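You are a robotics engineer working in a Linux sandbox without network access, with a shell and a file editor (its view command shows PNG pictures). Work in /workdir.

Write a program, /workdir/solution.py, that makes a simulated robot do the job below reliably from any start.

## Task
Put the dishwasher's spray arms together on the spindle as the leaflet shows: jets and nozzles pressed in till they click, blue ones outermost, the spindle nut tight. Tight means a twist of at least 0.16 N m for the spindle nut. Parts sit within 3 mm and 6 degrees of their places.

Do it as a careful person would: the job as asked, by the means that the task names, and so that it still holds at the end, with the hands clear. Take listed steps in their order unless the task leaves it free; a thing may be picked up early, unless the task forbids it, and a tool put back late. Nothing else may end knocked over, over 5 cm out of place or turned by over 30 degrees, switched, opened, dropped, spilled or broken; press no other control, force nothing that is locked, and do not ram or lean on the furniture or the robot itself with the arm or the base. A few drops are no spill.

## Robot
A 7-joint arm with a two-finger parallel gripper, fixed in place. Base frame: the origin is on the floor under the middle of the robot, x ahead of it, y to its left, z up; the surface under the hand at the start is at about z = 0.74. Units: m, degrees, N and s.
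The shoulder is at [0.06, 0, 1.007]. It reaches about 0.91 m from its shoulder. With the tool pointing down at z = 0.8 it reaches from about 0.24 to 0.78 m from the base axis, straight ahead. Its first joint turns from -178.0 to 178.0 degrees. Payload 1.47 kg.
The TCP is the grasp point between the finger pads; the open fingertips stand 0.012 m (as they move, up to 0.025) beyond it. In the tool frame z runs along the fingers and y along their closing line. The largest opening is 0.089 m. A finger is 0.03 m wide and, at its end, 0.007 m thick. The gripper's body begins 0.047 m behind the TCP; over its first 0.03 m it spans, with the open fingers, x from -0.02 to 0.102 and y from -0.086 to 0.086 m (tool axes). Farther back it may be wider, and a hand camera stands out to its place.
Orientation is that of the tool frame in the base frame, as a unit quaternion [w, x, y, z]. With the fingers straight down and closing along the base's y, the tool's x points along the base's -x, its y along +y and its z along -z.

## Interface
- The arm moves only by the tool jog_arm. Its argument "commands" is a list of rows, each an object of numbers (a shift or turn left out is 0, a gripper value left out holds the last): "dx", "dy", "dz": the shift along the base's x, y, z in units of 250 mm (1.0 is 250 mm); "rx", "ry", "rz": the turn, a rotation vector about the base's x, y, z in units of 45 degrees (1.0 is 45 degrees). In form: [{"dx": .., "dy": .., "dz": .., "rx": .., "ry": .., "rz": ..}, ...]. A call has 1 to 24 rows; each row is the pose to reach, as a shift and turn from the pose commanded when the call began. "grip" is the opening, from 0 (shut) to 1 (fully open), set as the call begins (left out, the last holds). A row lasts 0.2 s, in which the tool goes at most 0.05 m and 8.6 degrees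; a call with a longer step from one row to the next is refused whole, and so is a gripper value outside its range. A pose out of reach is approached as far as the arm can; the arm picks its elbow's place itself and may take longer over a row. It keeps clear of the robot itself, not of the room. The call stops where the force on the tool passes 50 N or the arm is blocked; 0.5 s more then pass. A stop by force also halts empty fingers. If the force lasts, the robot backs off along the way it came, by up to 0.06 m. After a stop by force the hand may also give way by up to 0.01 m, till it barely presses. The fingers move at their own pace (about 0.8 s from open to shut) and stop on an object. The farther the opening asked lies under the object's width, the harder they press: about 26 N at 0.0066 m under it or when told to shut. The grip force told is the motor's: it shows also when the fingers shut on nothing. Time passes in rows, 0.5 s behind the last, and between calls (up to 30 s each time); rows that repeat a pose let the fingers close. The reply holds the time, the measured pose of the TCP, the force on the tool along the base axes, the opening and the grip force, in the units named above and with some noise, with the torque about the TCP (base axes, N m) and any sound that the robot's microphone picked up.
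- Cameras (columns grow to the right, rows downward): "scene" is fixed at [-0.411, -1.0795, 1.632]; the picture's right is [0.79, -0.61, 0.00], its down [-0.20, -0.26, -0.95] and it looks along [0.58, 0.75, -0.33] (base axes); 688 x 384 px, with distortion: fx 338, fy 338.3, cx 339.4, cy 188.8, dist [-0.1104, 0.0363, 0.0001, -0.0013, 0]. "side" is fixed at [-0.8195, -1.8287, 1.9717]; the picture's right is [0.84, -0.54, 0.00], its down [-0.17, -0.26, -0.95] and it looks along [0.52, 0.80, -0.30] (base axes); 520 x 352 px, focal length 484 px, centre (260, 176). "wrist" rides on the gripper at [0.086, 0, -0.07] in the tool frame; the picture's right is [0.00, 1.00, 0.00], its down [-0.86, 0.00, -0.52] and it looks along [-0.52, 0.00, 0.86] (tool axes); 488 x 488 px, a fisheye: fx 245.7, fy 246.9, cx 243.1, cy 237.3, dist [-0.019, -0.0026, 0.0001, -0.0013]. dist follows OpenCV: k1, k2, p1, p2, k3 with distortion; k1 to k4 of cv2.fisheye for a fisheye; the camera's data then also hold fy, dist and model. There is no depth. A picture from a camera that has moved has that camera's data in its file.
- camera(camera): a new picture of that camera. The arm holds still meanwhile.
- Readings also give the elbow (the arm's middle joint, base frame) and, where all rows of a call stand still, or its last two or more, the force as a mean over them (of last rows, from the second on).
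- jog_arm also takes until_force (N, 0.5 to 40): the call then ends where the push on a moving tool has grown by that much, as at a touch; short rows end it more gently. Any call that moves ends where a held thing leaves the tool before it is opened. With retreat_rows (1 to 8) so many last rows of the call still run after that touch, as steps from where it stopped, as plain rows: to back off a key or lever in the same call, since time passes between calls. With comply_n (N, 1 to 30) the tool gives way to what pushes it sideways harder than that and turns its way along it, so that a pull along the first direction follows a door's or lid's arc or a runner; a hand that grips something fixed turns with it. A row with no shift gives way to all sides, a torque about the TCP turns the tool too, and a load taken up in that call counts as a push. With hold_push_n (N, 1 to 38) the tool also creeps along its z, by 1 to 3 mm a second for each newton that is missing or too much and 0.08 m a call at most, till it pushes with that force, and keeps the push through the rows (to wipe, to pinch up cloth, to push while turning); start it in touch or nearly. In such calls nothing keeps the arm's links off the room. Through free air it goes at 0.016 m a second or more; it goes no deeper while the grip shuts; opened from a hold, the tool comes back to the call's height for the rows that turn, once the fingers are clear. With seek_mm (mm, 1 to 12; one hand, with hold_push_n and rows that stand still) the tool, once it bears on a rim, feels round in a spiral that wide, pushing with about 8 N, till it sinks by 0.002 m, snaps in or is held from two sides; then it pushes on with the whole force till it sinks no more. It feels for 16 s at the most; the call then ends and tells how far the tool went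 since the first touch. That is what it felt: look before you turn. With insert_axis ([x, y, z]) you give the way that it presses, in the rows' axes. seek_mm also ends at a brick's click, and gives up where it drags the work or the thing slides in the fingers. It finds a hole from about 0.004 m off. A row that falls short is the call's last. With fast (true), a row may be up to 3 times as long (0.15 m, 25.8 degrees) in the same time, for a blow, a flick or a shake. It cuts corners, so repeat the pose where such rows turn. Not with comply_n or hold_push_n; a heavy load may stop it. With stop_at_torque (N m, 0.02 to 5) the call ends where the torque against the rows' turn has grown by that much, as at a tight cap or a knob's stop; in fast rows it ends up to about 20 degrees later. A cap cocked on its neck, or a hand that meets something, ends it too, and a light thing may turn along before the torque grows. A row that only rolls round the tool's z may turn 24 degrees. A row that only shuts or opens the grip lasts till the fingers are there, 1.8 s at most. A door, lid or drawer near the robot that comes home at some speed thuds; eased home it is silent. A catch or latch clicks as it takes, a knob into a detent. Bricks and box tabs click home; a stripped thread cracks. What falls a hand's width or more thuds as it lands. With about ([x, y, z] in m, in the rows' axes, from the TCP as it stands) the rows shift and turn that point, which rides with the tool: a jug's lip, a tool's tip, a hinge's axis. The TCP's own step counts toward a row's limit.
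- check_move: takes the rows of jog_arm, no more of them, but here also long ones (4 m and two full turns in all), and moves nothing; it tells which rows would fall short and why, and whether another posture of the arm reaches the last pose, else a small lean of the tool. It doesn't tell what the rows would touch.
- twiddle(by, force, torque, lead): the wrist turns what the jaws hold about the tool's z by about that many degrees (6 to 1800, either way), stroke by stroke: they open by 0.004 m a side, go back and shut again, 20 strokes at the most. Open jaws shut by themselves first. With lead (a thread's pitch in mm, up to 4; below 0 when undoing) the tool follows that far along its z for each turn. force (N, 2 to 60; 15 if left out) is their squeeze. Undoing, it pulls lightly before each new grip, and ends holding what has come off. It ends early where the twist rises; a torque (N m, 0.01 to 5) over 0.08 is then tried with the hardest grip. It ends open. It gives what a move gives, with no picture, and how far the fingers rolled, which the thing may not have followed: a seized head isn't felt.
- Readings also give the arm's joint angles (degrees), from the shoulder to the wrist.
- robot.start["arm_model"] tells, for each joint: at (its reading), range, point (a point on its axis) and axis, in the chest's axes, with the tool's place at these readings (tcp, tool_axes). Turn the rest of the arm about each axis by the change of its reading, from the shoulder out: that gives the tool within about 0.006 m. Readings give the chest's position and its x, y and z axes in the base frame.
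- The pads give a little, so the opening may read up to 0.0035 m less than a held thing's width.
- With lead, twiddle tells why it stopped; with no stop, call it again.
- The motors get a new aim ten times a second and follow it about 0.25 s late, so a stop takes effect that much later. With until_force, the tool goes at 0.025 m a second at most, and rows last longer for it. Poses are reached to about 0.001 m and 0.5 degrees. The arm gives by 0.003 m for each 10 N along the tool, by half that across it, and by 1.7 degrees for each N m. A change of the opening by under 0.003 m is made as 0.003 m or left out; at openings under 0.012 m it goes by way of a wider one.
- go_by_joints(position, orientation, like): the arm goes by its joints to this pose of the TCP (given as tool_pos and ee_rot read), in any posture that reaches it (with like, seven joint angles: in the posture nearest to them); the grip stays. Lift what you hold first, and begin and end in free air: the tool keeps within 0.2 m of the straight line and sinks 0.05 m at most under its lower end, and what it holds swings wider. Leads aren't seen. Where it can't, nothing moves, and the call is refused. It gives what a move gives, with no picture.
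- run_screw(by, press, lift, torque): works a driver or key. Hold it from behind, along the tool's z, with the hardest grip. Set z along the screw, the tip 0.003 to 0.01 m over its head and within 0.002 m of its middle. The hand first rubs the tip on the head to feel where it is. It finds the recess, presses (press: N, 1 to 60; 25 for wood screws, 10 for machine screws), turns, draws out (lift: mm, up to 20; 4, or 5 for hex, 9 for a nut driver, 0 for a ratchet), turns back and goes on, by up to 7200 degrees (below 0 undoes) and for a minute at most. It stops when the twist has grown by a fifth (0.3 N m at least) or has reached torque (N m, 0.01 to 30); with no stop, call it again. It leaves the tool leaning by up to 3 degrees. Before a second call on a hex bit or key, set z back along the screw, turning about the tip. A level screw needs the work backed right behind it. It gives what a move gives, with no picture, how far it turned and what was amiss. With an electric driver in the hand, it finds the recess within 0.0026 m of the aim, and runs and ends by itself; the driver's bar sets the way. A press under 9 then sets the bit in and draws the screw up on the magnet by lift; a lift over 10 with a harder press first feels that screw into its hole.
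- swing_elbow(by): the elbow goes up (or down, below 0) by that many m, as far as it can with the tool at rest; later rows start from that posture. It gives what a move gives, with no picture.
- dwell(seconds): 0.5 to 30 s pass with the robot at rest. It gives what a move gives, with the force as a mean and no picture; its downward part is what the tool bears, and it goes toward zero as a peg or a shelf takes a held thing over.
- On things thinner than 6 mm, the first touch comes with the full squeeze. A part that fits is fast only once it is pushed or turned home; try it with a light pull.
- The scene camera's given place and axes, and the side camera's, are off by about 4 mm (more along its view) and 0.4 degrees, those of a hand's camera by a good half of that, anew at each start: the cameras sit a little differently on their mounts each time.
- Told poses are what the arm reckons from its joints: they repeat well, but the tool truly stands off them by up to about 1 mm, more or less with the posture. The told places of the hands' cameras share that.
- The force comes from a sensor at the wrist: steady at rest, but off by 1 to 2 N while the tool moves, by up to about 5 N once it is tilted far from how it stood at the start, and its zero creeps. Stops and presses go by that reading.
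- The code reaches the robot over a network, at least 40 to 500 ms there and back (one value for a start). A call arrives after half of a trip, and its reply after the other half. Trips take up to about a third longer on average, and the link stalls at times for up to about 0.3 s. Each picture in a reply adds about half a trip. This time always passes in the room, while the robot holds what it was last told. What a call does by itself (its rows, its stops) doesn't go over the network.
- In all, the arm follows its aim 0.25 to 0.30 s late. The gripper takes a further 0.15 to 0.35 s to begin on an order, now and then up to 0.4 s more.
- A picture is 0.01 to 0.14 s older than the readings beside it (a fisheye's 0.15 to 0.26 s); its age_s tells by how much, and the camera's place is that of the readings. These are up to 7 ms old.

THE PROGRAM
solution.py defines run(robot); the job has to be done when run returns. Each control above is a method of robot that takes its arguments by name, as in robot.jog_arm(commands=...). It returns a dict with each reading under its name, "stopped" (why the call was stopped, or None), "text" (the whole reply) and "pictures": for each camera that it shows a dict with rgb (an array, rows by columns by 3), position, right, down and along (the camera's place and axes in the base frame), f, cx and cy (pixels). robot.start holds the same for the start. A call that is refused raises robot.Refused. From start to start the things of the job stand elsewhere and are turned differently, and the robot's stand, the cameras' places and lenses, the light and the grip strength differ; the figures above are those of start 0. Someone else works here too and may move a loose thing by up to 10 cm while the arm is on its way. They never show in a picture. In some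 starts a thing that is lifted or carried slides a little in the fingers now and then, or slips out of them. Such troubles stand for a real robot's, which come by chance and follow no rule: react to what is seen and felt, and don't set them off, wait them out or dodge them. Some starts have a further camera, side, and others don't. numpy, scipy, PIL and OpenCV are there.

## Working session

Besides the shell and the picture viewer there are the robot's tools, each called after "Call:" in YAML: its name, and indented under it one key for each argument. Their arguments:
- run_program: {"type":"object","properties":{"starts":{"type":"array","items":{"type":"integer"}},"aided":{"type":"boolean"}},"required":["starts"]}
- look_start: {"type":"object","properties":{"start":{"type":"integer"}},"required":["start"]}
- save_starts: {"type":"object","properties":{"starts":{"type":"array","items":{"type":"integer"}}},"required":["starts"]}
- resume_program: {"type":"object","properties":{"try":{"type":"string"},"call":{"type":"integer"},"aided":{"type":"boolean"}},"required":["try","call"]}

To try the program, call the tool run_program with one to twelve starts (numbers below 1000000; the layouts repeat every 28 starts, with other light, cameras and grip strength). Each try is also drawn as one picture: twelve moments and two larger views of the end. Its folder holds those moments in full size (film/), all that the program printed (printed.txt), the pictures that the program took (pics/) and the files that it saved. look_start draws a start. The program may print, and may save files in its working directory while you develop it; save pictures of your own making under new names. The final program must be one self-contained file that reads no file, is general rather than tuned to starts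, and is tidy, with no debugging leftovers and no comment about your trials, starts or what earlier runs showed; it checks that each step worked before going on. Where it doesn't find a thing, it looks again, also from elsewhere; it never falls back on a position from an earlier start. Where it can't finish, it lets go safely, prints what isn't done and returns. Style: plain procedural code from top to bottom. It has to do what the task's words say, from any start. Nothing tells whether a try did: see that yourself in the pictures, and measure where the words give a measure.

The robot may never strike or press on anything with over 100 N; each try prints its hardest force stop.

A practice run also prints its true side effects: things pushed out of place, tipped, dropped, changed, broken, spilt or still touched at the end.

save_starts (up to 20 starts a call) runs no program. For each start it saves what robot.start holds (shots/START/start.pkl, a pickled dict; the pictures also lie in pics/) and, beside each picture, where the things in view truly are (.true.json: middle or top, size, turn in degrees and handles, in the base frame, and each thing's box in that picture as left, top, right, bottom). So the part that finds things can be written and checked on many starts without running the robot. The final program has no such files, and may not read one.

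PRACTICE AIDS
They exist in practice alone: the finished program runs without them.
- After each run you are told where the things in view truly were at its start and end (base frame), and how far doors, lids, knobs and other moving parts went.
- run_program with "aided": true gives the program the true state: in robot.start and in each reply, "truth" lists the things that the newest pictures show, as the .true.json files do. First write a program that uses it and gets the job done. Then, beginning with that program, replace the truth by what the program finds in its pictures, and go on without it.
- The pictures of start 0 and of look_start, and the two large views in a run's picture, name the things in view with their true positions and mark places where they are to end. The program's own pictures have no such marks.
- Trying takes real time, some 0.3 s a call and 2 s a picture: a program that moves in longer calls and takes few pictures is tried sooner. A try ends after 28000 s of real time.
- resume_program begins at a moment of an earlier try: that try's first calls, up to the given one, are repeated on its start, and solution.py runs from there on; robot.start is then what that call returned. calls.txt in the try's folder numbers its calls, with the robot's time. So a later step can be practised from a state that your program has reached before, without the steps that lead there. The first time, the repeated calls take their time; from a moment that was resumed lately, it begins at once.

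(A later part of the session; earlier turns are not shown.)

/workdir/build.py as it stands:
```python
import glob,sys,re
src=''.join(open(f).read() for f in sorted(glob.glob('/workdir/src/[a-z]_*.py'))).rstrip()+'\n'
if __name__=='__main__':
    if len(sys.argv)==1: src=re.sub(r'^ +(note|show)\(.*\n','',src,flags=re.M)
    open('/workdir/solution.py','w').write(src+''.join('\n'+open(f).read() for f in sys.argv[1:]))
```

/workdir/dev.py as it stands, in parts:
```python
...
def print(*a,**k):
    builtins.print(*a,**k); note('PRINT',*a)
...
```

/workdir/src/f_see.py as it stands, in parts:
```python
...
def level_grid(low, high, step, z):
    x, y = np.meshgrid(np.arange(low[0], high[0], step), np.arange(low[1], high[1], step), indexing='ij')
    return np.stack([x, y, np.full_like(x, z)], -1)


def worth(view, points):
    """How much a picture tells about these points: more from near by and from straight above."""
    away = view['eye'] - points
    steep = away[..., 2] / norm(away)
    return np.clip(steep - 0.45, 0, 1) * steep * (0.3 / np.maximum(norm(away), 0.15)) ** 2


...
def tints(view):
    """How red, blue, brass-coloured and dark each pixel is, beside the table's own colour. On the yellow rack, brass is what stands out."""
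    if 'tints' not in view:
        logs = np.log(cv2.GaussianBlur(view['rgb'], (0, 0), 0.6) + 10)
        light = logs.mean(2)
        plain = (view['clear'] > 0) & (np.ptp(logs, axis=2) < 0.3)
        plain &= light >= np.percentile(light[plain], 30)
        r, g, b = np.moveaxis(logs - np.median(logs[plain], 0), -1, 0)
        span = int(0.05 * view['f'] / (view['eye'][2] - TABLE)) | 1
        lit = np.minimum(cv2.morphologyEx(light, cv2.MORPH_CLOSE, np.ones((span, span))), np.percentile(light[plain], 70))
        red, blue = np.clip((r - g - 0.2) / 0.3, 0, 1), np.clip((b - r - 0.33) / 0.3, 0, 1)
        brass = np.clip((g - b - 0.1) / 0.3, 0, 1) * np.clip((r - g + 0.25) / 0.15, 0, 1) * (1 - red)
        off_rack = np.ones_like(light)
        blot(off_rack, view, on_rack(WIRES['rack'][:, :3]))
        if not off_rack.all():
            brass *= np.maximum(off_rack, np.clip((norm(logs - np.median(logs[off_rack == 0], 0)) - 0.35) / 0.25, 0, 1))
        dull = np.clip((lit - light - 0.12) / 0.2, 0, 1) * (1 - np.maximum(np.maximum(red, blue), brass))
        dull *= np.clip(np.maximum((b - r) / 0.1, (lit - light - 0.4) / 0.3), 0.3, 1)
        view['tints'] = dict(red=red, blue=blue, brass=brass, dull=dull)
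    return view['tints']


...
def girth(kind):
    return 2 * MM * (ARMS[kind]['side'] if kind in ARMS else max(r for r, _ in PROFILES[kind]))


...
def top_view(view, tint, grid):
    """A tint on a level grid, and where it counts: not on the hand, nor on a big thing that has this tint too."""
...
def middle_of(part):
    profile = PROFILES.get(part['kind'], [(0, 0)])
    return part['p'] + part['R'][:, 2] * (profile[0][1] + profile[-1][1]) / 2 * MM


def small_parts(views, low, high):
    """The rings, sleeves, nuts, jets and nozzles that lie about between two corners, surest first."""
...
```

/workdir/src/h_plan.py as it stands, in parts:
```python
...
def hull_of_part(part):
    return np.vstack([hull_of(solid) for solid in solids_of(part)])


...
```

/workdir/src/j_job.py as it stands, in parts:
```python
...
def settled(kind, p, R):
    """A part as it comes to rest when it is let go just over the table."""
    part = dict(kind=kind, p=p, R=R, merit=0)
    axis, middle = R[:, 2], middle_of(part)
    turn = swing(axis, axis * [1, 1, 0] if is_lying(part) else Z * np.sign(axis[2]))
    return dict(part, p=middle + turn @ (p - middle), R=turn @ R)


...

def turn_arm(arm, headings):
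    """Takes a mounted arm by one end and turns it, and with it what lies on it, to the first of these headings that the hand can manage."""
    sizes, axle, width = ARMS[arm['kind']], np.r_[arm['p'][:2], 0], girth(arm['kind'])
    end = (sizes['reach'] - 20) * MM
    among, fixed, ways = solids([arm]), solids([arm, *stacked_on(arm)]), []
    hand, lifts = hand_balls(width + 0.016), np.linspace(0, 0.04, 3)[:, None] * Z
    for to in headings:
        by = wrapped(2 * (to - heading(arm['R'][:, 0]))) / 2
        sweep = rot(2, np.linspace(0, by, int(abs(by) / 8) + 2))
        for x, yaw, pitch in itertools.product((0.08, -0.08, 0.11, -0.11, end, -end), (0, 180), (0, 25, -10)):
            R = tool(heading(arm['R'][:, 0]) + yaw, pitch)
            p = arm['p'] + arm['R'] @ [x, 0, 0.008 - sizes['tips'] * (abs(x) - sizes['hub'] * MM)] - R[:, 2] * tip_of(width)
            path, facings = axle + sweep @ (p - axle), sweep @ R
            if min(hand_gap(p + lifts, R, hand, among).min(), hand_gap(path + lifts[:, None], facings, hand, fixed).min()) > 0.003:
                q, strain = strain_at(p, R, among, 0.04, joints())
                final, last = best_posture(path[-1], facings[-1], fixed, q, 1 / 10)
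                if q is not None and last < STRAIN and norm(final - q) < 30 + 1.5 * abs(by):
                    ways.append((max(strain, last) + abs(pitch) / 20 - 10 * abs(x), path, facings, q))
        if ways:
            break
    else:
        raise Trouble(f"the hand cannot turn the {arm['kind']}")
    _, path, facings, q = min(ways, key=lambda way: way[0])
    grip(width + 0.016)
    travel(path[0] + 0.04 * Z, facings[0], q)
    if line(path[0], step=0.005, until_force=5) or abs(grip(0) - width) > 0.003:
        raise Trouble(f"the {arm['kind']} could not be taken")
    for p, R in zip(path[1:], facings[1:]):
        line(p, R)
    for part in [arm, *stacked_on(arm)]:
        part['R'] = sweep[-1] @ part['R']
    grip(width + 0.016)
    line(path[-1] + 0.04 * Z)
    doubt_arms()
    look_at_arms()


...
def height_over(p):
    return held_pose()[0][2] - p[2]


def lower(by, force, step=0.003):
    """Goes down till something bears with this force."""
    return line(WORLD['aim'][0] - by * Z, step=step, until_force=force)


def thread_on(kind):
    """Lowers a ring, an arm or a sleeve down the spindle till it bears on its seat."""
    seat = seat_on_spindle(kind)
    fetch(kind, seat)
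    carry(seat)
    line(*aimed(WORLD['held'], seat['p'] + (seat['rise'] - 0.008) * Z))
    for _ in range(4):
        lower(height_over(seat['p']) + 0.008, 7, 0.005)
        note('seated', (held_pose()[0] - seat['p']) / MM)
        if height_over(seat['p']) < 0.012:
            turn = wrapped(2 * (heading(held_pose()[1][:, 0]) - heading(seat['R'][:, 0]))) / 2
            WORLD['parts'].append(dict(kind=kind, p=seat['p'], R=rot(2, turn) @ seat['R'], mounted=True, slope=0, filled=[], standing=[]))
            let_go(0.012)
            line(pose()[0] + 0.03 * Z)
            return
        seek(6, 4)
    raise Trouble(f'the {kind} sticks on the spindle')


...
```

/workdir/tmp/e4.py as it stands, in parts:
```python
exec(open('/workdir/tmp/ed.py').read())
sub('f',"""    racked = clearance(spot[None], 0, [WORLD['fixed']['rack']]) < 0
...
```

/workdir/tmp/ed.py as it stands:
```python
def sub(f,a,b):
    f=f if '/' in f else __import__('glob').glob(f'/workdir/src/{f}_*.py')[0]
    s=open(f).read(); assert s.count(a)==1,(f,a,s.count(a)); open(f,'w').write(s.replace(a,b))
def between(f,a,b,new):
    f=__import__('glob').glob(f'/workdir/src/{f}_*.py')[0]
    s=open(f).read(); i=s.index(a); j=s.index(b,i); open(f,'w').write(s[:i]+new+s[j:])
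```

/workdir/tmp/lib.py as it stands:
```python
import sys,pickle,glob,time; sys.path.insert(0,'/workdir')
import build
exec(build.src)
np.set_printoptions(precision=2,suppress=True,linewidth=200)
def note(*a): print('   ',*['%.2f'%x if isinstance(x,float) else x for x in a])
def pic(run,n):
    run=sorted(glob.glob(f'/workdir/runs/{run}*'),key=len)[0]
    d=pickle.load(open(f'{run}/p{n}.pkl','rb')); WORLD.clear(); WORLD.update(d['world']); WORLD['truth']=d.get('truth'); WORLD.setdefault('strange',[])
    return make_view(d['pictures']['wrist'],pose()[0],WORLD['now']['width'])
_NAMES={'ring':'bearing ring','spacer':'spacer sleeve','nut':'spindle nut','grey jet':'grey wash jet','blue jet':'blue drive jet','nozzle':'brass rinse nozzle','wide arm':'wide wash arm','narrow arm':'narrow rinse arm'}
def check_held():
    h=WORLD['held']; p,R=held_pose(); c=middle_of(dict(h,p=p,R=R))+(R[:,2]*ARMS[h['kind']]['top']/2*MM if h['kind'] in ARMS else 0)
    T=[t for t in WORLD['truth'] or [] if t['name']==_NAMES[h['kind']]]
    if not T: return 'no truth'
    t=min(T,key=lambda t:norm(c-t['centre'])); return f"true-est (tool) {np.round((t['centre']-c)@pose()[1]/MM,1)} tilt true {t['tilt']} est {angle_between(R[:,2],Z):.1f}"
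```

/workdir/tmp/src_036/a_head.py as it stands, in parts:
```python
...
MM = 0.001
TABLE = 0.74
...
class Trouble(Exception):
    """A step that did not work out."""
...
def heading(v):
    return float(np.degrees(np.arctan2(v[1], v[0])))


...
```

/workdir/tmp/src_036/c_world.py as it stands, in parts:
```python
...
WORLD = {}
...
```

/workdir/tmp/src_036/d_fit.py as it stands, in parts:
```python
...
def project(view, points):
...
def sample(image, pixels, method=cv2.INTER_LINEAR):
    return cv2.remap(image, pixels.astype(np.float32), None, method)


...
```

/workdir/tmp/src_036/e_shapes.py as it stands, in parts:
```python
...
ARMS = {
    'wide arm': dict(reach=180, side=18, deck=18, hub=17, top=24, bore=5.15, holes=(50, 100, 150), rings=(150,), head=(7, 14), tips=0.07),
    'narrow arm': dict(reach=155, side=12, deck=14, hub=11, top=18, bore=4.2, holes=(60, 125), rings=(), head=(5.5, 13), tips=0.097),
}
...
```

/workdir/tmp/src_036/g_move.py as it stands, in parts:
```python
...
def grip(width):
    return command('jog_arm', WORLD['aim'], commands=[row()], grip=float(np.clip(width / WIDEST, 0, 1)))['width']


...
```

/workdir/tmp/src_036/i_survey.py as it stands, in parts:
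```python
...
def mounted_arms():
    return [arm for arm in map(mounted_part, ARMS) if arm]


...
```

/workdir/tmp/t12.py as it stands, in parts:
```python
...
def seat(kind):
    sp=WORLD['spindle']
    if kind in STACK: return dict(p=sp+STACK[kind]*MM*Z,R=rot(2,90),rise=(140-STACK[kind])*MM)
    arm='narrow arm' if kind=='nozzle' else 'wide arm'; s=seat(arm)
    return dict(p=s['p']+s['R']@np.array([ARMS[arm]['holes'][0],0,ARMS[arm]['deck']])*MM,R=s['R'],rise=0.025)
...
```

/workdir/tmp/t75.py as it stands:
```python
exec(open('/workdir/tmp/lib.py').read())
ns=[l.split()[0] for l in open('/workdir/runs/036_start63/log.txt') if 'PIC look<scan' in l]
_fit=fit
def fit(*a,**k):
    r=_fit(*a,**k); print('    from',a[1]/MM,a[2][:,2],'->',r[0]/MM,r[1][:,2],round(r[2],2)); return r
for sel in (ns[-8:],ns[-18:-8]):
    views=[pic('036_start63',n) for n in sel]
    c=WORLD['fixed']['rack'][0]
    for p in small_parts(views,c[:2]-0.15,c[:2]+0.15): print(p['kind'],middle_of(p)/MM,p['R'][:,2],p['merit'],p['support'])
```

```bash
cd /workdir && cat > tmp/e5.py <<'EOF'
exec(open('/workdir/tmp/ed.py').read())
sub('j',"""    for _ in range(4):
        lower(height_over(seat['p']) + 0.008, 7, 0.005)""","""    for _ in range(7):
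        lower(height_over(seat['p']) + 0.008, 7, 0.005)""")
sub('j',"""def turn_arm(arm, headings):
    \"\"\"Takes a mounted arm by one end and turns it, and with it what lies on it, to the first of these headings that the hand can manage.\"\"\"
""","""def way_to_turn(arm, headings):
    \"\"\"The tool's places and turns, and its first posture, that bring a mounted arm to the first of these headings that the hand can manage.\"\"\"
""")
sub('j',"""        if ways:
            break
    else:
        raise Trouble(f"the hand cannot turn the {arm['kind']}")
    _, path, facings, q = min(ways, key=lambda way: way[0])
    grip(width + 0.016)
""","""        if ways:
            return min(ways, key=lambda way: way[0])[1:]
    return None


def turn_arm(arm, headings):
    \"\"\"Takes a mounted arm by one end and turns it, and with it what lies on it. An arm that covers it is turned off it first.\"\"\"
    way, upper, width = way_to_turn(arm, headings), mounted_arms()[-1], girth(arm['kind'])
    if not way and upper is not arm:
        turn_arm(upper, heading(arm['R'][:, 0]) + np.array([-45, 45]))
        way = way_to_turn(arm, headings)
    if not way:
        raise Trouble(f"the hand cannot turn the {arm['kind']}")
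    path, facings, q = way
    grip(width + 0.016)
""")
sub('j',"part['R'] = sweep[-1] @ part['R']","part['R'] = facings[-1] @ facings[0].T @ part['R']")
EOF
python3 tmp/e5.py; sed -n 25,46p runs/036_start71/log.txt | cut -c1-150; sed -n 100,140p runs/036_start71/log.txt | cut -c1-150;  python3 - <<'EOF'
exec(open('/workdir/tmp/lib.py').read())
ns=[l.split()[0] for l in open('/workdir/runs/036_start71/log.txt') if 'PIC look<scan' in l][:18]
for n in ns:
    v=pic('036_start71',n)
    print(n,v['eye'],[ (t['centre'],t['tilt']) for t in WORLD['truth'] if 'ring' in t['name']], WORLD['spindle'])
EOF
```

```text
22 PIC look<scan<take_stock cpu 1
    locate rack 0.94
    locate foot 0.69
    locate wide arm 0.78
    locate narrow arm 0.68
    leaflet 0.84 [ 0.82 -0.16  0.74]
    wide arm [-199.  -10.    0.] Rz 1.00 m 0.00
    narrow arm [114. -27.   0.] Rz 1.00 m 0.00
    nozzle [-87. -34.   8.] Rz 0.01 m 1.67
    grey jet [106. 349.   9.] Rz 0.01 m 1.67
    blue jet [-60. -79.   9.] Rz 0.01 m 1.58
    nozzle [-169.  274.    8.] Rz -0.01 m 1.57
    grey jet [171. 326.   9.] Rz 0.01 m 1.57
    nozzle [-156.  216.    8.] Rz -0.02 m 1.54
    nozzle [-37.  68.   8.] Rz -0.01 m 1.51
    blue jet [-46. 168.   9.] Rz 0.00 m 1.50
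    spacer [-112. -100.   12.] Rz 1.00 m 1.46
    grey jet [ -1. 129.   9.] Rz -0.02 m 1.40
    nut [  55. -329.    9.] Rz 1.00 m 1.40
    grey jet [51. -6.  9.] Rz 0.01 m 1.10
    STEP ('ring', None, None)
    PRINT ring: no ring is to be seen
57 PIC look<scan<take_stock cpu 26
58 96s line<scan<take_stock  [ 382.6 -124.8  890.7] e[-0.3  0.6 -0.1] F[0.0, 0.5, -0.5] w88.8  
59 PIC look<scan<take_stock cpu 26
60 98s line<scan<take_stock  [ 383.3 -344.8  890.4] e[ 0.4  0.6 -0.4] F[-0.1, 0.7, -0.3] w88.8  
61 PIC look<scan<take_stock cpu 26
62 100s line<scan<take_stock  [ 383.  -419.5  890.2] e[ 0.1  0.5 -0.6] F[-0.4, 0.6, -0.2] w88.8  
63 PIC look<scan<take_stock cpu 26
    locate rack 0.94
    locate foot 0.65
    locate wide arm 0.75
    locate narrow arm 0.67
    wide arm [-199.  -11.    1.] Rz 1.00 m 0.00
    narrow arm [114. -28.   0.] Rz 1.00 m 0.00
    spacer [-111. -101.   12.] Rz 1.00 m 1.69
    blue jet [-60. -80.   9.] Rz -0.01 m 1.67
    nozzle [-36.  68.   8.] Rz -0.05 m 1.66
    ring [  43. -119.    5.] Rz 1.00 m 1.65
    grey jet [170. 325.  10.] Rz -0.00 m 1.61
    grey jet [106. 348.  10.] Rz 0.01 m 1.55
    blue jet [-46. 167.   9.] Rz 0.00 m 1.54
    grey jet [ -2. 129.   9.] Rz -0.01 m 1.50
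    nozzle [-156.  215.    8.] Rz 0.01 m 1.48
    nozzle [-170.  273.    8.] Rz -0.02 m 1.42
    nut [  54. -329.    9.] Rz 1.00 m 1.39
    nozzle [-88. -35.   8.] Rz 0.03 m 1.31
    grey jet [56. -6. 12.] Rz -1.00 m 1.10
    STEP ('ring', None, None)
    TAKE ring [ 693.91 -273.69  744.99] axis [0. 0. 1.] tool [ 0.62  0.   -0.79] total 3.25 False
64 116s grip<take<fetch  [ 382.9 -419.2  890.3] e[ 0.   0.8 -0.5] F[-0.3, 0.3, -0.3] w50.1  
65 118s by_joints<travel<take  [ 530.4 -369.6 1116.5] e[-0.   0.5 -0.5] F[-0.1, 0.1, -0.2] w50.1   q[ 21.  -4. -62. 110.  20.  36. -58.]
66 121s by_joints<travel<take  [ 689. -274.  830.] e[-0.1 -0.3  0.6] F[-0.2, 0.3, -0.3] w50.1   q[  1.  41. -31.  98.  82.  30. -87.]
67 PIC look<take<fetch cpu 40
68 122s line<take<fetch  [ 687.6 -274.   804.8] e[-0.3 -0.2  0.4] F[-0.3, 0.5, -0.1] w50.1  
69 125s line<take<fetch {'until_force': 5} [ 687.9 -274.1  770.1] e[ 0.  -0.3  0.7] F[-0.5, 0.5, -0.3] w50.1  
70 PIC look<take<fetch cpu 40
    beside 0.05 [ 0.03 -0.03  0.57] 0.00
71 126s line<take<fetch  [ 687.8 -274.3  830.5] e[-0.1 -0.2  0.4] F[-0.3, 0.3, -0.2] w50.1  
72 PIC look<take<fetch cpu 40
    PRINT ring: the ring is no longer where it was
73 128s free_hand<run<run {'seconds': 1} [ 687.7 -274.4  830.4] e F[-0.3, 0.4, -0.4] w50.1  
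74 130s line<free_hand<run  [ 687.6 -274.2  860.9] e[-0.1  0.2  0.5] F[-0.2, 0.2, -0.4] w50.1  
8 [ 0.68 -0.42  1.03] [([0.692, -0.274, 0.745], 0)] [ 0.65 -0.15  0.74]
10 [ 0.68 -0.24  1.03] [([0.692, -0.274, 0.745], 0)] [ 0.65 -0.15  0.74]
12 [ 0.68 -0.01  1.03] [([0.692, -0.274, 0.745], 0)] [ 0.65 -0.15  0.74]
14 [0.68 0.19 1.03] [([0.692, -0.274, 0.745], 0)] [ 0.65 -0.15  0.74]
16 [0.48 0.19 1.03] [([0.692, -0.274, 0.745], 0)] [ 0.65 -0.15  0.74]
18 [ 0.48 -0.02  1.03] [([0.692, -0.274, 0.745], 0)] [ 0.65 -0.15  0.74]
20 [ 0.48 -0.23  1.03] [([0.692, -0.274, 0.745], 0)] [ 0.65 -0.15  0.74]
22 [ 0.48 -0.42  1.03] [([0.692, -0.274, 0.745], 0)] [ 0.65 -0.15  0.74]
26 [ 0.68 -0.42  1.03] [([0.692, -0.274, 0.745], 0)] [ 0.65 -0.16  0.74]
28 [ 0.68 -0.24  1.03] [([0.692, -0.274, 0.745], 0)] [ 0.65 -0.16  0.74]
30 [ 0.68 -0.02  1.03] [([0.692, -0.274, 0.745], 0)] [ 0.65 -0.16  0.74]
32 [0.68 0.18 1.03] [([0.692, -0.274, 0.745], 0)] [ 0.65 -0.16  0.74]
34 [0.48 0.18 1.03] [([0.692, -0.274, 0.745], 0)] [ 0.65 -0.16  0.74]
36 [ 0.48 -0.02  1.03] [([0.692, -0.274, 0.745], 0)] [ 0.65 -0.16  0.74]
38 [ 0.48 -0.24  1.03] [([0.692, -0.274, 0.745], 0)] [ 0.65 -0.16  0.74]
40 [ 0.48 -0.42  1.03] [([0.692, -0.274, 0.745], 0)] [ 0.65 -0.16  0.74]
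45 [ 0.73 -0.42  1.  ] [([0.692, -0.274, 0.745], 0)] [ 0.65 -0.16  0.74]
47 [ 0.73 -0.35  1.  ] [([0.692, -0.274, 0.745], 0)] [ 0.65 -0.16  0.74]
```

```bash
cd /workdir && sed -n 212,232p runs/036_start72/log.txt | cut -c1-190; echo ...; sed -n 687,708p runs/036_start72/log.txt | cut -c1-190;  echo ...; sed -n 746,840p runs/036_start72/log.txt | cut -c1-170; cat tmp/m2.py
```

```text
    TAKE nozzle [683.37  44.17 751.47] axis [ 0. -0. -1.] tool [ 0.  0. -1.] total 0.07 False
142 271s grip<take<move_aside  [ 420.8 -405.   937.9] e[0.3 0.6 0.5] F[0.2, 0.3, 0.1] w29.2  
143 274s by_joints<travel<take  [ 613.7 -220.5 1081.9] e[ 0.1 -0.3  0.3] F[-0.2, 0.2, 0.1] w29.2   q[ 38.   9. -61. 101.   2.  51. -24.]
144 276s by_joints<travel<take  [682.8  43.9 825.3] e[-0.6 -0.3 -0.7] F[0.1, 0.0, 0.2] w29.2   q[ 16.  40. -16.  86.  12.  56.  -3.]
145 PIC look<take<move_aside cpu 76
146 278s line<take<move_aside  [682.6  43.1 801.2] e[0.2 0.1 0.2] F[-0.1, 0.0, 0.3] w29.2  
147 280s line<take<move_aside {'until_force': 5} [682.5  43.1 766.2] e[0.1 0.1 0.2] F[0.1, 0.0, 0.3] w29.2  
148 PIC look<take<move_aside cpu 76
    beside 0.77 [0.34 0.08 0.76] 0.00
149 282s grip<take<move_aside  [682.3  43.1 766. ] e[-0.1  0.1  0. ] F[0.1, 0.3, 0.4] w14.8  
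150 285s line<take<move_aside {'until_force': 15} [682.7  42.6 826.5] e[ 0.3 -0.4  0.5] F[0.0, 0.2, 0.0] w14.8  
151 287s by_joints<travel<lay_down  [451.2  -5.2 860. ] e[0.4 0.4 0. ] F[0.1, 0.4, 0.1] w14.8   q[  4.  38.  -6.  88.   2. 107.  -3.]
152 288s line<travel<lay_down  [450.9  -5.6 802.2] e[ 0.1  0.  -0.2] F[-0.6, 0.4, 0.2] w14.8  
153 PIC look<lay_down<move_aside cpu 77
    held nozzle [0.73 0.71 0.53 0.31 0.27 0.44 0.44 0.36 0.44 0.44 0.36 0.37 0.76 0.7  0.47 0.65 0.35 0.51 0.36 0.38] [-0.11  0.11 -0.11] [-0.18  0.13 -0.  ] at [ 0.28  0.11 12.13] [  0.02  
    true-est (tool) [ 0.5 -0.7  0.6] tilt true 127 est 127.0
154 291s line<lay_down<move_aside {'until_force': 5} [450.7  -5.6 777.6] e[-0.1  0.  12.2] F[-0.3, 0.5, 0.4] w14.8 stopped in row 9: touch; the commanded pose now lies on the row's line, as 
    PRINT wide arm: something has been put in the way
155 293s free_hand<run<run {'seconds': 1} [450.8  -5.6 777.5] e F[-0.2, 0.6, 0.2] w14.8  
156 294s line<free_hand<run  [450.7  -5.6 807.7] e[-0.1  0.   0.2] F[-0.4, 0.5, -0.1] w14.8  
157 296s line<travel<lay_down  [450.9  -6.2 860.3] e[ 0.2 -0.6  0.3] F[-0.1, 0.4, -0.1] w14.8  
...
    TAKE nozzle [ 407.15 -222.43  751.61] axis [ 0. -0. -1.] tool [ 0.  0. -1.] total 0.13 False
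472 860s grip<take<move_aside  [ 612.  -142.8  892.4] e[ 0.1  0.1 -0.5] F[0.3, -0.3, 0.4] w29.5  
473 861s line<travel<take  [ 612.  -142.9  940.2] e[-0.  -0.1  0.2] F[0.2, -0.2, 0.9] w29.5  
474 864s by_joints<travel<take  [ 401.7 -232.5  841.4] e[ 0.4 -0.4 -0.2] F[0.1, -0.1, 0.8] w29.5   q[-34.  12.  23. 134. -59.  67.  57.]
475 866s by_joints<travel<take  [ 406.9 -222.2  859.7] e[-0.2  0.2 -0.3] F[0.2, 0.4, 0.6] w29.5   q[-50.  -2.  18. 138.   1.  44. -33.]
476 867s line<travel<take  [ 407.  -221.7  826.1] e[-0.1  0.7  0.1] F[0.4, -0.1, 1.3] w29.5  
477 PIC look<take<move_aside cpu 166
478 869s line<take<move_aside  [ 407.2 -222.4  800.4] e[ 0.5 -0.1 -0.6] F[0.1, 0.1, 1.2] w29.5  
479 871s line<take<move_aside {'until_force': 5} [ 406.6 -221.9  766. ] e[-0.1  0.4  0. ] F[0.5, 0.0, 0.9] w29.5  
480 PIC look<take<move_aside cpu 166
    beside 0.90 [ 0.51 -0.12  0.84] 0.00
481 873s grip<take<move_aside  [ 406.6 -221.8  766. ] e[-0.1  0.5  0. ] F[0.4, 0.0, 1.3] w15.1  
482 876s line<take<move_aside {'until_force': 15} [ 407.1 -222.5  826.2] e[ 0.4 -0.2  0.2] F[0.1, 0.3, 0.6] w15.1  
483 878s by_joints<travel<lay_down  [ 389.4 -260.8  860.1] e[ 0.2 -0.5  0.1] F[0.2, 0.1, 0.7] w15.1   q[-24.  26.   6. 109. -38.  89. -30.]
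484 879s line<travel<lay_down  [ 389.6 -259.8  802.2] e[ 0.4  0.5 -0.2] F[0.1, -0.1, 1.1] w15.1  
485 PIC look<lay_down<move_aside cpu 167
    held nozzle [0.65 0.69 0.4  0.29 0.32 0.49 0.43 0.41 0.49 0.43 0.41 0.37 0.68 0.64 0.33 0.55 0.28 0.37 0.33 0.49] [-0.13 -0.14 -0.15] [-0.75  0.32 -0.  ] at [ 0.42 -0.14 12.04] [ 0.35  1
    true-est (tool) [ 0.4 -0.2  0.7] tilt true 126 est 127.2
486 882s line<lay_down<move_aside {'until_force': 5} [ 389.8 -260.3  777.3] e[ 0.6  0.  11.9] F[-1.9, -0.4, 4.5] w15.1 stopped in row 9: touch; the commanded pose now lies on the row's line,
    PRINT nozzle: something has been put in the way
487 883s free_hand<run<run {'seconds': 1} [ 389.9 -260.   777.3] e F[-1.3, 0.4, 3.9] w15.1  
488 885s line<free_hand<run  [ 389.4 -259.6  807.2] e[-0.5  0.4 -0.1] F[0.1, 0.5, 0.7] w15.1  
...
    TAKE nozzle [ 372.8  -323.88  751.52] axis [ 0. -0. -1.] tool [ 0.  0. -1.] total 0.17 False
518 931s grip<take<move_aside  [ 420.9 -405.7  937.1] e[ 0.4 -0.1 -0.3] F[0.7, -0.5, 0.6] w28.8  
519 933s by_joints<travel<take  [ 373.  -323.4  826. ] e[0.2 0.5 0. ] F[0.6, -0.1, 1.4] w28.8   q[-20.  10. -25. 132.   6.  40. -50.]
520 PIC look<take<move_aside cpu 174
521 934s line<take<move_aside  [ 372.9 -323.8  801.2] e[ 0.5 -0.   0.2] F[0.4, -0.1, 1.1] w28.8  
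522 937s line<take<move_aside {'until_force': 5} [ 372.5 -323.5  766.5] e[0.1 0.3 0.5] F[0.2, -0.1, 1.0] w28.8  
523 PIC look<take<move_aside cpu 174
    beside 0.82 [ 0.28 -0.15  0.46] 0.00
524 938s grip<take<move_aside  [ 372.5 -323.5  766.5] e[0.1 0.3 0.5] F[0.1, 0.0, 1.0] w14.8  
525 942s line<take<move_aside {'until_force': 15} [ 372.7 -323.3  826. ] e[0.3 0.5 0. ] F[0.4, -0.3, 0.7] w14.8  
526 944s by_joints<travel<lay_down  [ 318.5 -253.4  860.1] e[0.4 0.4 0.1] F[0.4, -0.3, 0.8] w14.8   q[ -31.  -17.  -33.  163.   84.   38. -138.]
527 946s line<travel<lay_down  [ 408.4 -325.3  802.4] e[0.2 0.3 0. ] F[0.6, 0.1, 0.6] w14.8  
528 PIC look<lay_down<move_aside cpu 175
    held nozzle [0.87 0.87 0.86 0.81 0.72 0.43 0.45 0.31 0.43 0.45 0.31 0.34 0.81 0.54 0.56 0.64 0.44 0.5  0.34 0.48] [ 0.02  0.25 -0.  ] [-0.56  0.23  0.  ] at [ 0.23  0
    true-est (tool) [ 0.6 -0.6  0.5] tilt true 127 est 126.4
529 950s line<lay_down<move_aside {'until_force': 5} [ 409.1 -325.4  767.3] e[0.9 0.2 1.9] F[0.2, 0.5, 4.5] w14.8  
530 951s grip<let_go<lay_down  [ 409.8 -325.   767.1] e[1.6 0.6 1.7] F[-0.4, 1.8, 5.8] w26.6  
531 952s line<lay_down<move_aside  [ 410.2 -325.2  806.9] e[ 0.4 -0.2 -0.2] F[0.3, -0.2, 1.0] w26.6  
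    TAKE nozzle [ 420.95 -325.69  758.82] axis [ 1.   -0.01 -0.  ] tool [ 0. -0. -1.] total 0.83 False
532 953s grip<take<fetch  [ 410.2 -325.2  806.9] e[ 0.4 -0.2 -0.2] F[0.4, -0.1, 1.0] w29.5  
533 955s line<travel<take  [ 410.7 -324.7  860.5] e[0.5 0.5 0.5] F[0.4, -0.1, 0.8] w29.5  
534 957s by_joints<travel<take  [ 436.6 -325.9  837.4] e[0.6 0.  0.1] F[0.3, -0.3, 1.2] w29.5   q[-24.  16. -18. 120.   7.  45. -45.]
535 PIC look<take<fetch cpu 175
536 959s line<take<fetch  [ 436.  -326.2  812.6] e[-0.  -0.3  0.3] F[0.2, -0.1, 1.0] w29.5  
537 961s line<take<fetch {'until_force': 5} [ 436.1 -325.9  776.9] e[ 0.1  0.  -0.4] F[0.0, -0.4, 1.2] w29.5  
538 PIC look<take<fetch cpu 176
    beside 0.27 [1.51 1.04 1.29] 7.99
539 962s line<take<fetch  [ 436.4 -326.   837.3] e[ 0.3 -0.1  0.4] F[0.3, -0.1, 0.8] w29.5  
540 PIC look<take<fetch cpu 176
    TAKE nozzle [ 416.41 -324.74  747.4 ] axis [ 1.  0. -0.] tool [-0.08  0.04 -1.  ] total 0.80 True
541 966s grip<take<move_aside  [ 436.5 -325.9  837.1] e[0.4 0.  0.2] F[0.3, 0.1, 1.2] w34.9  
542 968s by_joints<travel<take  [ 409.7 -319.2  827. ] e[-0.3  0.  -0.1] F[0.3, 0.0, 1.0] w34.9   q[-27.  16. -15. 122.   4.  48. -15.]
543 PIC look<take<move_aside cpu 178
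544 969s line<take<move_aside  [ 410.  -320.2  802.1] e[ 0.2 -0.3 -0. ] F[0.5, -0.1, 0.9] w34.9  
545 972s line<take<move_aside {'until_force': 5} [ 410.5 -319.6  767.5] e[0.7 0.3 0.4] F[0.3, 0.0, 0.9] w34.9  
546 PIC look<take<move_aside cpu 179
    beside 0.81 [0.15 0.04 0.5 ] 1.04
547 973s grip<take<move_aside  [ 410.6 -319.6  767.6] e[0.8 0.3 0.5] F[0.2, -0.3, 0.8] w14.8  
548 976s line<take<move_aside {'until_force': 15} [ 409.9 -320.   827.1] e[ 0.1 -0.1 -0. ] F[0.1, -0.2, 0.6] w14.8  
549 978s by_joints<travel<lay_down  [ 393.8 -381.9  860.5] e[ 0.6 -0.2  0.5] F[-0.1, -0.4, 1.0] w14.8   q[-32.  18. -18. 112.   5.  55. -22.]
550 979s line<travel<lay_down  [ 393.  -381.5  802.1] e[-0.2  0.2 -0. ] F[0.0, -0.2, 0.8] w14.8  
551 PIC look<lay_down<move_aside cpu 179
    held nozzle [0.81 0.85 0.31 0.2  0.11 0.31 0.21 0.1  0.32 0.24 0.09 0.17 0.8  0.85 0.47 0.44 0.45 0.34 0.29 0.36] [-0.35 -0.   -0.31] [ 0.1  -1.05  1.06] at [ 7.68 -0
    true-est (tool) [-0.5 -0.   0.8] tilt true 91 est 90.9
552 982s line<lay_down<move_aside {'until_force': 5} [ 394.1 -381.5  767.5] e[0.9 0.2 2.4] F[-0.1, -0.1, 1.8] w14.8 stopped in row 11: touch; the commanded pose now lies 
553 983s grip<let_go<lay_down  [ 394.1 -381.5  767.4] e[ 0.   0.  -0.1] F[0.3, -0.4, 1.1] w26.3  
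554 984s line<lay_down<move_aside  [ 393.6 -382.   807.2] e[-0.5 -0.5 -0.2] F[-0.1, -0.2, 1.0] w26.3  
    TAKE nozzle [ 400.6  -385.3   748.15] axis [ 0.86 -0.52 -0.  ] tool [ 0. -0. -1.] total 0.86 False
555 986s grip<take<fetch  [ 393.7 -382.   807. ] e[-0.4 -0.5 -0.4] F[0.1, -0.4, 1.0] w29.5  
556 987s by_joints<travel<take  [ 414.3 -393.2  825.5] e[ 0.8 -0.1 -0.5] F[0.0, 0.0, 0.8] w29.5   q[-36.  22. -13. 113.   7.  45. -22.]
557 PIC look<take<fetch cpu 180
558 989s line<take<fetch  [ 413.5 -393.5  801.2] e[ 0.1 -0.3  0.2] F[0.4, -0.1, 0.9] w29.5  
559 991s line<take<fetch {'until_force': 5} [ 413.6 -393.2  766.1] e[ 0.2 -0.   0.1] F[0.2, -0.1, 1.1] w29.5  
560 PIC look<take<fetch cpu 181
    beside 0.78 [ 0.45 -0.37  1.02] 0.34
561 993s grip<take<fetch  [ 413.5 -393.1  765.8] e[ 0.1  0.1 -0.2] F[0.3, -0.3, 1.2] w14.4  
562 996s line<take<fetch {'until_force': 15} [ 413.9 -393.   826.3] e[0.5 0.2 0.3] F[0.6, -0.5, 0.5] w14.4  
563 998s line<travel<hover  [ 413.5 -393.1  900.7] e[-0.4 -0.1  0.7] F[0.2, -0.5, 1.1] w14.4  
564 1002s by_joints<travel<hover  [ 707.5   21.  1059.9] e[ 0.3  0.6 -0.1] F[0.2, -0.8, 0.7] w14.4   q[ 42.  44. -27.  78. -70.  87. 116.]
565 1004s line<travel<hover  [707.1  20.3 888.3] e[-0.1 -0.1  0.1] F[0.2, -0.5, 0.5] w14.4  
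566 PIC look<carry<set_in cpu 182
    held nozzle [0.77 0.77 0.45 0.38 0.43 0.3  0.27 0.23 0.4  0.29 0.19 0.2  0.76 0.76 0.39 0.42 0.4  0.44 0.39 0.41] [-0.12  0.03 -0.16] [ 0.   -0.44  0.31] at [-16.24  
    true-est (tool) [-1.5 -0.2  0.9] tilt true 0 est 0.5
    arm narrow arm 0.80 [-0.56 -0.39  0.3 ] 60.70 [-0.41 -0.07]
567 1006s line<enter<set_in  [706.2  18.5 878.4] e[0.2 0.2 0.5] F[0.0, -0.6, 0.4] w14.4  
568 1008s line<lower<enter {'until_force': 5} [706.8  18.1 863.2] e[ 0.8 -0.2 21.4] F[0.3, -0.2, 2.6] w14.4 stopped in row 9: touch; the commanded pose now lies on the ro
    high 12.38
569 PIC look<tip_from<enter cpu 182
    held nozzle [0.67 0.68 0.42 0.32 0.45 0.41 0.25 0.24 0.47 0.37 0.18 0.21 0.7  0.63 0.44 0.44 0.41 0.41 0.42 0.43] [-0.01 -0.01 -0.  ] [-0.    0.04  0.06] at [-16.25  
    true-est (tool) [-1.9 -0.2  1.2] tilt true 6 est 5.5
    arm narrow arm 0.83 [-0.66 -0.49  1.61] 60.22 [-5.52 -0.08]
    tip [-4.52  0.07  1.42] axis [-0.07  0.27 57.3 ]
    deck 5.31 0.88
570 1010s bear_down<slide<enter {'hold_push_n': 3.5, 'insert_axis': [0, 0, -1]} [707.   19.6 862.8] e F[-0.8, -1.9, 3.6] w14.4  
571 1012s bear_down<slide<enter {'hold_push_n': 3.5, 'insert_axis': [0, 0, -1]} [709.2  22.8 861.7] e F[-1.0, -2.7, 3.2] w14.4  
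572 1014s bear_down<slide<enter {'hold_push_n': 3.5, 'insert_axis': [0, 0, -1]} [708.7  23.1 861.3] e F[-1.0, -3.1, 3.2] w14.4  
573 1015s slide<enter<set_in  [708.2  23.1 861.8] e F[-0.3, -1.3, 2.6] w14.4  
574 1017s line<lower<enter {'until_force': 5} [708.9  22.4 857.1] e[ 0.7 -0.7  7.3] F[-0.3, -1.2, 4.0] w14.4 stopped in row 7: touch; the commanded pose now lies on the r
    drop 6.10
575 1020s line<lower<set_in {'until_force': 19} [711.8  20.7 847.8] e[ 2.9 -1.7 20.7] F[-0.5, -0.9, 7.1] w14.8 stopped in row 16: touch; the commanded pose now lies on th
576 1022s line<set_in<press_in  [708.2  20.4 861.6] e[-0.3  0.  -3. ] F[0.4, -0.3, 0.6] w14.8  
577 1023s line<set_in<press_in  [708.3  20.5 864.4] e[-0.2  0.1 -0.2] F[0.3, -0.3, 0.3] w14.8  
578 1024s grip<let_go<set_in  [708.2  20.4 864.5] e[-0.3  0.  -0.1] F[0.5, -0.5, 0.7] w23.8  
579 1025s line<set_in<press_in  [709.   20.5 894.9] e[0.5 0.1 0.3] F[0.3, -0.7, 0.9] w23.8  
    STEP ('nozzle', 'narrow arm', array([-0.12,  0.  ,  0.01]))
    TAKE nozzle [ 420.95 -325.69  758.82] axis [ 1.   -0.01 -0.  ] tool [ 0. -0. -1.] total 0.10 False
580 1027s grip<take<move_aside  [708.9  20.4 894.5] e[ 0.4  0.  -0.1] F[0.1, -0.5, 0.9] w29.5  
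581 1029s line<travel<take  [709.3  20.3 940.2] e[ 0.4 -0.1  0.2] F[0.1, -0.4, 0.9] w29.5  
582 1034s by_joints<travel<take  [ 426.1 -326.2  999.9] e[ 0.  -0.4 -0.1] F[0.0, -0.1, 0.9] w29.5   q[-14.   3. -28. 108.   2.  69. -42.]
583 1035s line<travel<take  [ 426.1 -325.   837.2] e[ 0.   0.8 -0.1] F[0.1, -0.1, 0.9] w29.5  
584 PIC look<take<move_aside cpu 184
    PRINT nozzle: the nozzle is no longer where it was
585 1037s free_hand<run<run {'seconds': 1} [ 426.2 -324.9  837.3] e F[0.2, -0.3, 1.0] w29.5  
586 1039s line<free_hand<run  [ 426.8 -325.8  867.6] e[ 0.6 -0.9  0.3] F[0.1, 0.0, 0.8] w29.5  
587 1040s line<travel<look_at_arms  [ 426.6 -326.8  900.7] e[-0.2 -1.   0.7] F[0.1, -0.1, 0.9] w29.5  
import sys,glob,pickle,cv2,numpy as np
run=sorted(glob.glob(f'/workdir/runs/{sys.argv[1]}*'),key=len)[0]; x,y,s=map(int,sys.argv[2].split(',')); out=int(sys.argv[3]); cols=int(sys.argv[4]); ims=[]
for n in sys.argv[5:]:
    im=pickle.load(open(f'{run}/p{n}.pkl','rb'))['pictures']['wrist']['rgb']
    im=cv2.resize(np.ascontiguousarray(im[y:y+s,x:x+s,::-1]),(out,out),interpolation=cv2.INTER_CUBIC); cv2.putText(im,n,(5,18),0,0.6,(0,0,255),2); ims.append(im)
while len(ims)%cols: ims.append(ims[0]*0)
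cv2.imwrite('/workdir/tmp/a.png',np.vstack([np.hstack(ims[r:r+cols]) for r in range(0,len(ims),cols)]))
```

```bash
cd /workdir && cat > tmp/e6.py <<'EOF'
exec(open('/workdir/tmp/ed.py').read())
sub('j',"""    return dict(part, p=middle + turn @ (p - middle), R=turn @ R)
""","""    part.update(p=middle + turn @ (p - middle), R=turn @ R)
    return dict(part, p=part['p'] + (TABLE - hull_of_part(part)[:, 2].min()) * Z)
""")
EOF
python3 tmp/e6.py; cat > tmp/t77.py <<'EOF'
exec(open('/workdir/tmp/lib.py').read())
views=[pic('036_start71',n) for n in (8,10,12,14,16,18,20,22)]
v=pic('036_start71',26)
print(WORLD['strange'])
WORLD['parts']=[p for p in WORLD['parts'] if p['kind'] in ARMS]
spot=np.array([0.692,-0.274,0.749]); g=level_grid(spot-0.07,spot+0.07,0.5*MM,0.749); ims=[]
for v in views:
    if worth(v,spot)>0.02:
        f,c=top_view(v,'red',g); print(worth(v,spot))
        ims.append(np.vstack([np.clip(sample(v['rgb'],project(v,g)),0,255).astype(np.uint8)[:,::-1,::-1],(np.dstack([c*0.3,f*c,f])*255).astype(np.uint8)[:,::-1]]))
cv2.imwrite('/workdir/tmp/a.png',np.hstack(ims))
_fit=fit
def fit(*a,**k):
    r=_fit(*a,**k); print('    from',a[0],a[1]/MM,a[2][:,2],'->',r[0]/MM,r[1][:,2],round(r[2],2)); return r
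for p in small_parts(views,spot[:2]-0.04,spot[:2]+0.04): print(p['kind'],middle_of(p)/MM,p['R'][:,2],p['merit'],p['support'])
EOF
python3 tmp/t77.py
```

```text
[(array([0.55, 0.41, 0.74]), array([[1., 0., 0.],
       [0., 1., 0.],
       [0., 0., 1.]]), array([0.03, 0.03, 0.04]), 0.0), (array([0.55, 0.33, 0.74]), array([[1., 0., 0.],
       [0., 1., 0.],
       [0., 0., 1.]]), array([0.03, 0.03, 0.04]), 0.0), (array([0.64, 0.33, 0.74]), array([[1., 0., 0.],
       [0., 1., 0.],
       [0., 0., 1.]]), array([0.02, 0.02, 0.02]), 0.0), (array([0.64, 0.41, 0.74]), array([[1., 0., 0.],
       [0., 1., 0.],
       [0., 0., 1.]]), array([0.02, 0.02, 0.03]), 0.0), (array([0.73, 0.38, 0.74]), array([[1., 0., 0.],
       [0., 1., 0.],
       [0., 0., 1.]]), array([0.02, 0.05, 0.06]), 0.0), (array([ 0.5 , -0.71,  0.74]), array([[1., 0., 0.],
       [0., 1., 0.],
       [0., 0., 1.]]), array([0.01, 0.05, 0.06]), 0.0), (array([ 0.6 , -0.69,  0.74]), array([[1., 0., 0.],
       [0., 1., 0.],
       [0., 0., 1.]]), array([0.06, 0.07, 0.06]), 0.0), (array([ 0.71, -0.7 ,  0.74]), array([[1., 0., 0.],
       [0., 1., 0.],
       [0., 0., 1.]]), array([0.03, 0.06, 0.06]), 0.0), (array([ 0.79, -0.71,  0.74]), array([[1., 0., 0.],
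       [0., 1., 0.],
       [0., 0., 1.]]), array([0.  , 0.05, 0.06]), 0.0)]
0.34715199844358885
0.6017989091633723
0.12887067168150174
0.0587356347617395
0.19912982635322765
0.13225633239445428
```

View /workdir/tmp/a.png

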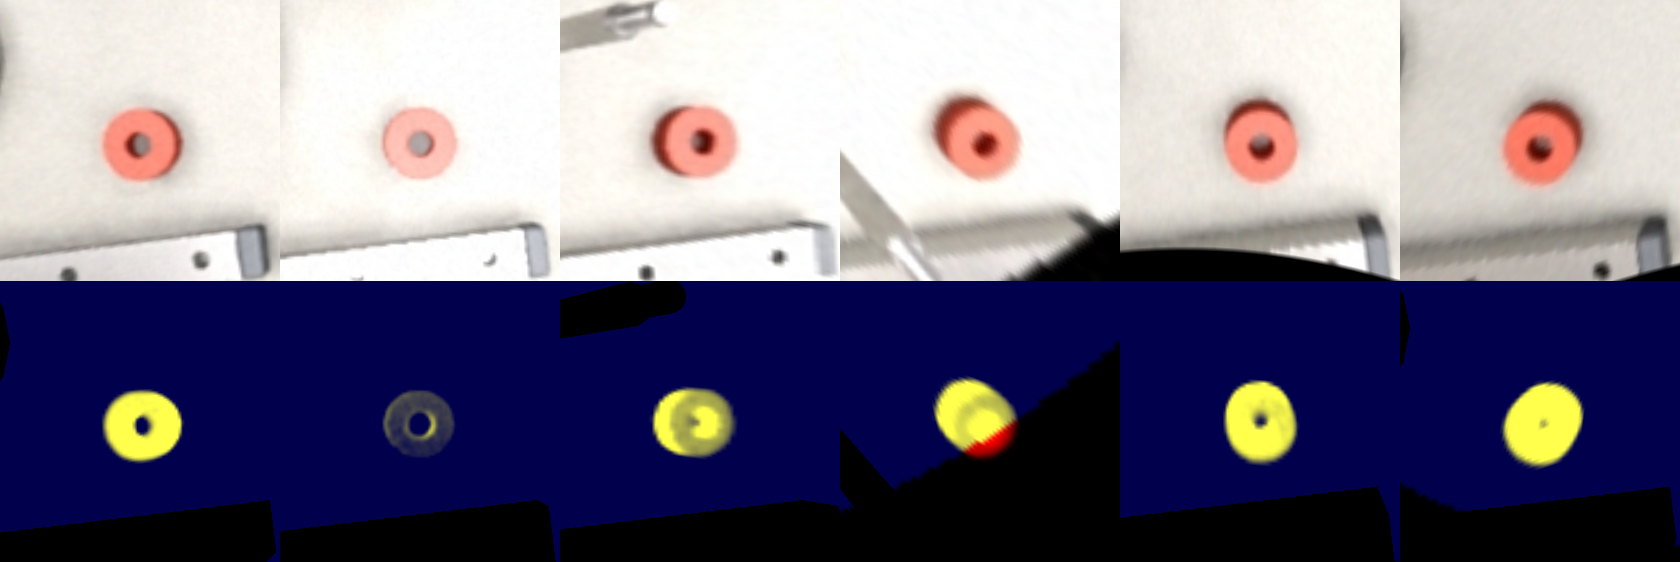

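```bash
cd /workdir && cat > tmp/e7.py <<'EOF'
exec(open('/workdir/tmp/ed.py').read())
sub('f',"red, blue = np.clip((r - g - 0.2) / 0.3, 0, 1), np.clip((b - r - 0.33) / 0.3, 0, 1)","red, blue = np.clip((r - g - np.maximum(g - b, 0) / 2 - 0.1) / 0.15, 0, 1), np.clip((b - r - 0.33) / 0.3, 0, 1)")
EOF
python3 tmp/e7.py; python3 tmp/t77.py | tail -4; python3 tmp/t75.py | grep nozzle; cp tmp/t65.out tmp/t65.old; python3 tmp/t65.py 035 036 034 > tmp/t65.out; cut -c1-60 tmp/t65.out
```

```text
    from ring [ 694.29 -277.17  758.  ] [-0.26 -0.97  0.  ] -> [ 693.66 -276.85  758.03] [-0.2  -0.98  0.03] 0.37
    from ring [ 694. -276.  758.] [-0. -1.  0.] -> [ 693.92 -276.45  757.99] [ 0.08 -1.    0.02] 0.37
    from ring [ 692.71 -276.17  758.  ] [ 0.26 -0.97  0.  ] -> [ 692.43 -276.47  757.98] [ 0.15 -0.99 -0.  ] 0.29
ring [ 693.69 -274.41  745.09] [0. 0. 1.] 1.6912296655921986 0.9190751445086706
nozzle [655.    82.99 763.39] [-0.74  0.44 -0.52] 1.2820963049215326 0.8636363636363636
nozzle [655.31  82.33 763.3 ] [-0.76  0.41 -0.5 ] 1.1485096976895943 0.6759005248091603
034_start41 n=15 maxerr 2.6 minmerit 1.13 strange 12 537 459
034_start42 n=15 maxerr 3.2 minmerit 1.36 strange 16 539 459
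034_start43 n=15 maxerr 5.3 minmerit 1.07 strange 9 535 459 
034_start44 n=15 maxerr 1.7 minmerit 1.09 strange 14 537 459
034_start46 n=15 maxerr 1.9 minmerit 1.38 strange 15 535 457
034_start49 n=15 maxerr 1.3 minmerit 1.43 strange 10 537 459
034_start51 n=15 maxerr 2.0 minmerit 1.47 strange 13 459 598
034_start53 n=15 maxerr 1.9 minmerit 1.42 strange 16 535 459
034_start54 n=15 maxerr 1.3 minmerit 1.43 strange 12 535 459
034_start55 n=15 maxerr 2.4 minmerit 1.22 strange 14 459 537
034_start59 n=15 maxerr 1.2 minmerit 1.15 strange 13 537 459
034_start66 n=15 maxerr 1.6 minmerit 1.46 strange 14 537 459
035_start105 n=15 maxerr 3.1 minmerit 1.33 strange 15 537 45
035_start110 n=15 maxerr 1.5 minmerit 1.47 strange 10 535 45
035_start40 n=15 maxerr 2.3 minmerit 1.54 strange 16 537 459
035_start45 n=15 maxerr 1.0 minmerit 1.48 strange 13 537 459
035_start47 n=15 maxerr 2.3 minmerit 1.33 strange 13 535 459
035_start48 n=15 maxerr 2.1 minmerit 1.17 strange 14 537 459
035_start50 n=15 maxerr 3.2 minmerit 1.19 strange 14 457 535
035_start52 n=15 maxerr 1.9 minmerit 1.50 strange 10 537 459
035_start56 n=15 maxerr 2.0 minmerit 1.47 strange 10 537 459
035_start57 n=15 maxerr 2.0 minmerit 1.18 strange 15 533 457
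035_start77 n=15 maxerr 2.3 minmerit 1.41 strange 9 461 539 
035_start82 n=15 maxerr 1.2 minmerit 1.40 strange 10 459 537
036_start58 n=15 maxerr 1.6 minmerit 1.41 strange 9 537 459 
036_start60 n=15 maxerr 1.6 minmerit 1.43 strange 14 539 459
036_start61 n=15 maxerr 2.1 minmerit 1.49 strange 13 537 457
036_start62 n=15 maxerr 1.7 minmerit 1.55 strange 14 459 581
036_start63 n=15 maxerr 1.5 minmerit 1.46 strange 11 537 457
036_start64 n=15 maxerr 1.8 minmerit 1.62 strange 14 537 459
036_start65 n=15 maxerr 1.3 minmerit 1.56 strange 14 539 459
036_start67 n=15 maxerr 2.8 minmerit 1.36 strange 15 457 537
036_start69 n=15 maxerr 1.9 minmerit 1.30 strange 15 537 459
036_start70 n=15 maxerr 2.4 minmerit 1.36 strange 14 537 459
036_start71 n=15 maxerr 3.0 minmerit 1.10 strange 9 537 459 
036_start72 n=15 maxerr 2.1 minmerit 1.29 strange 14 537 459
```

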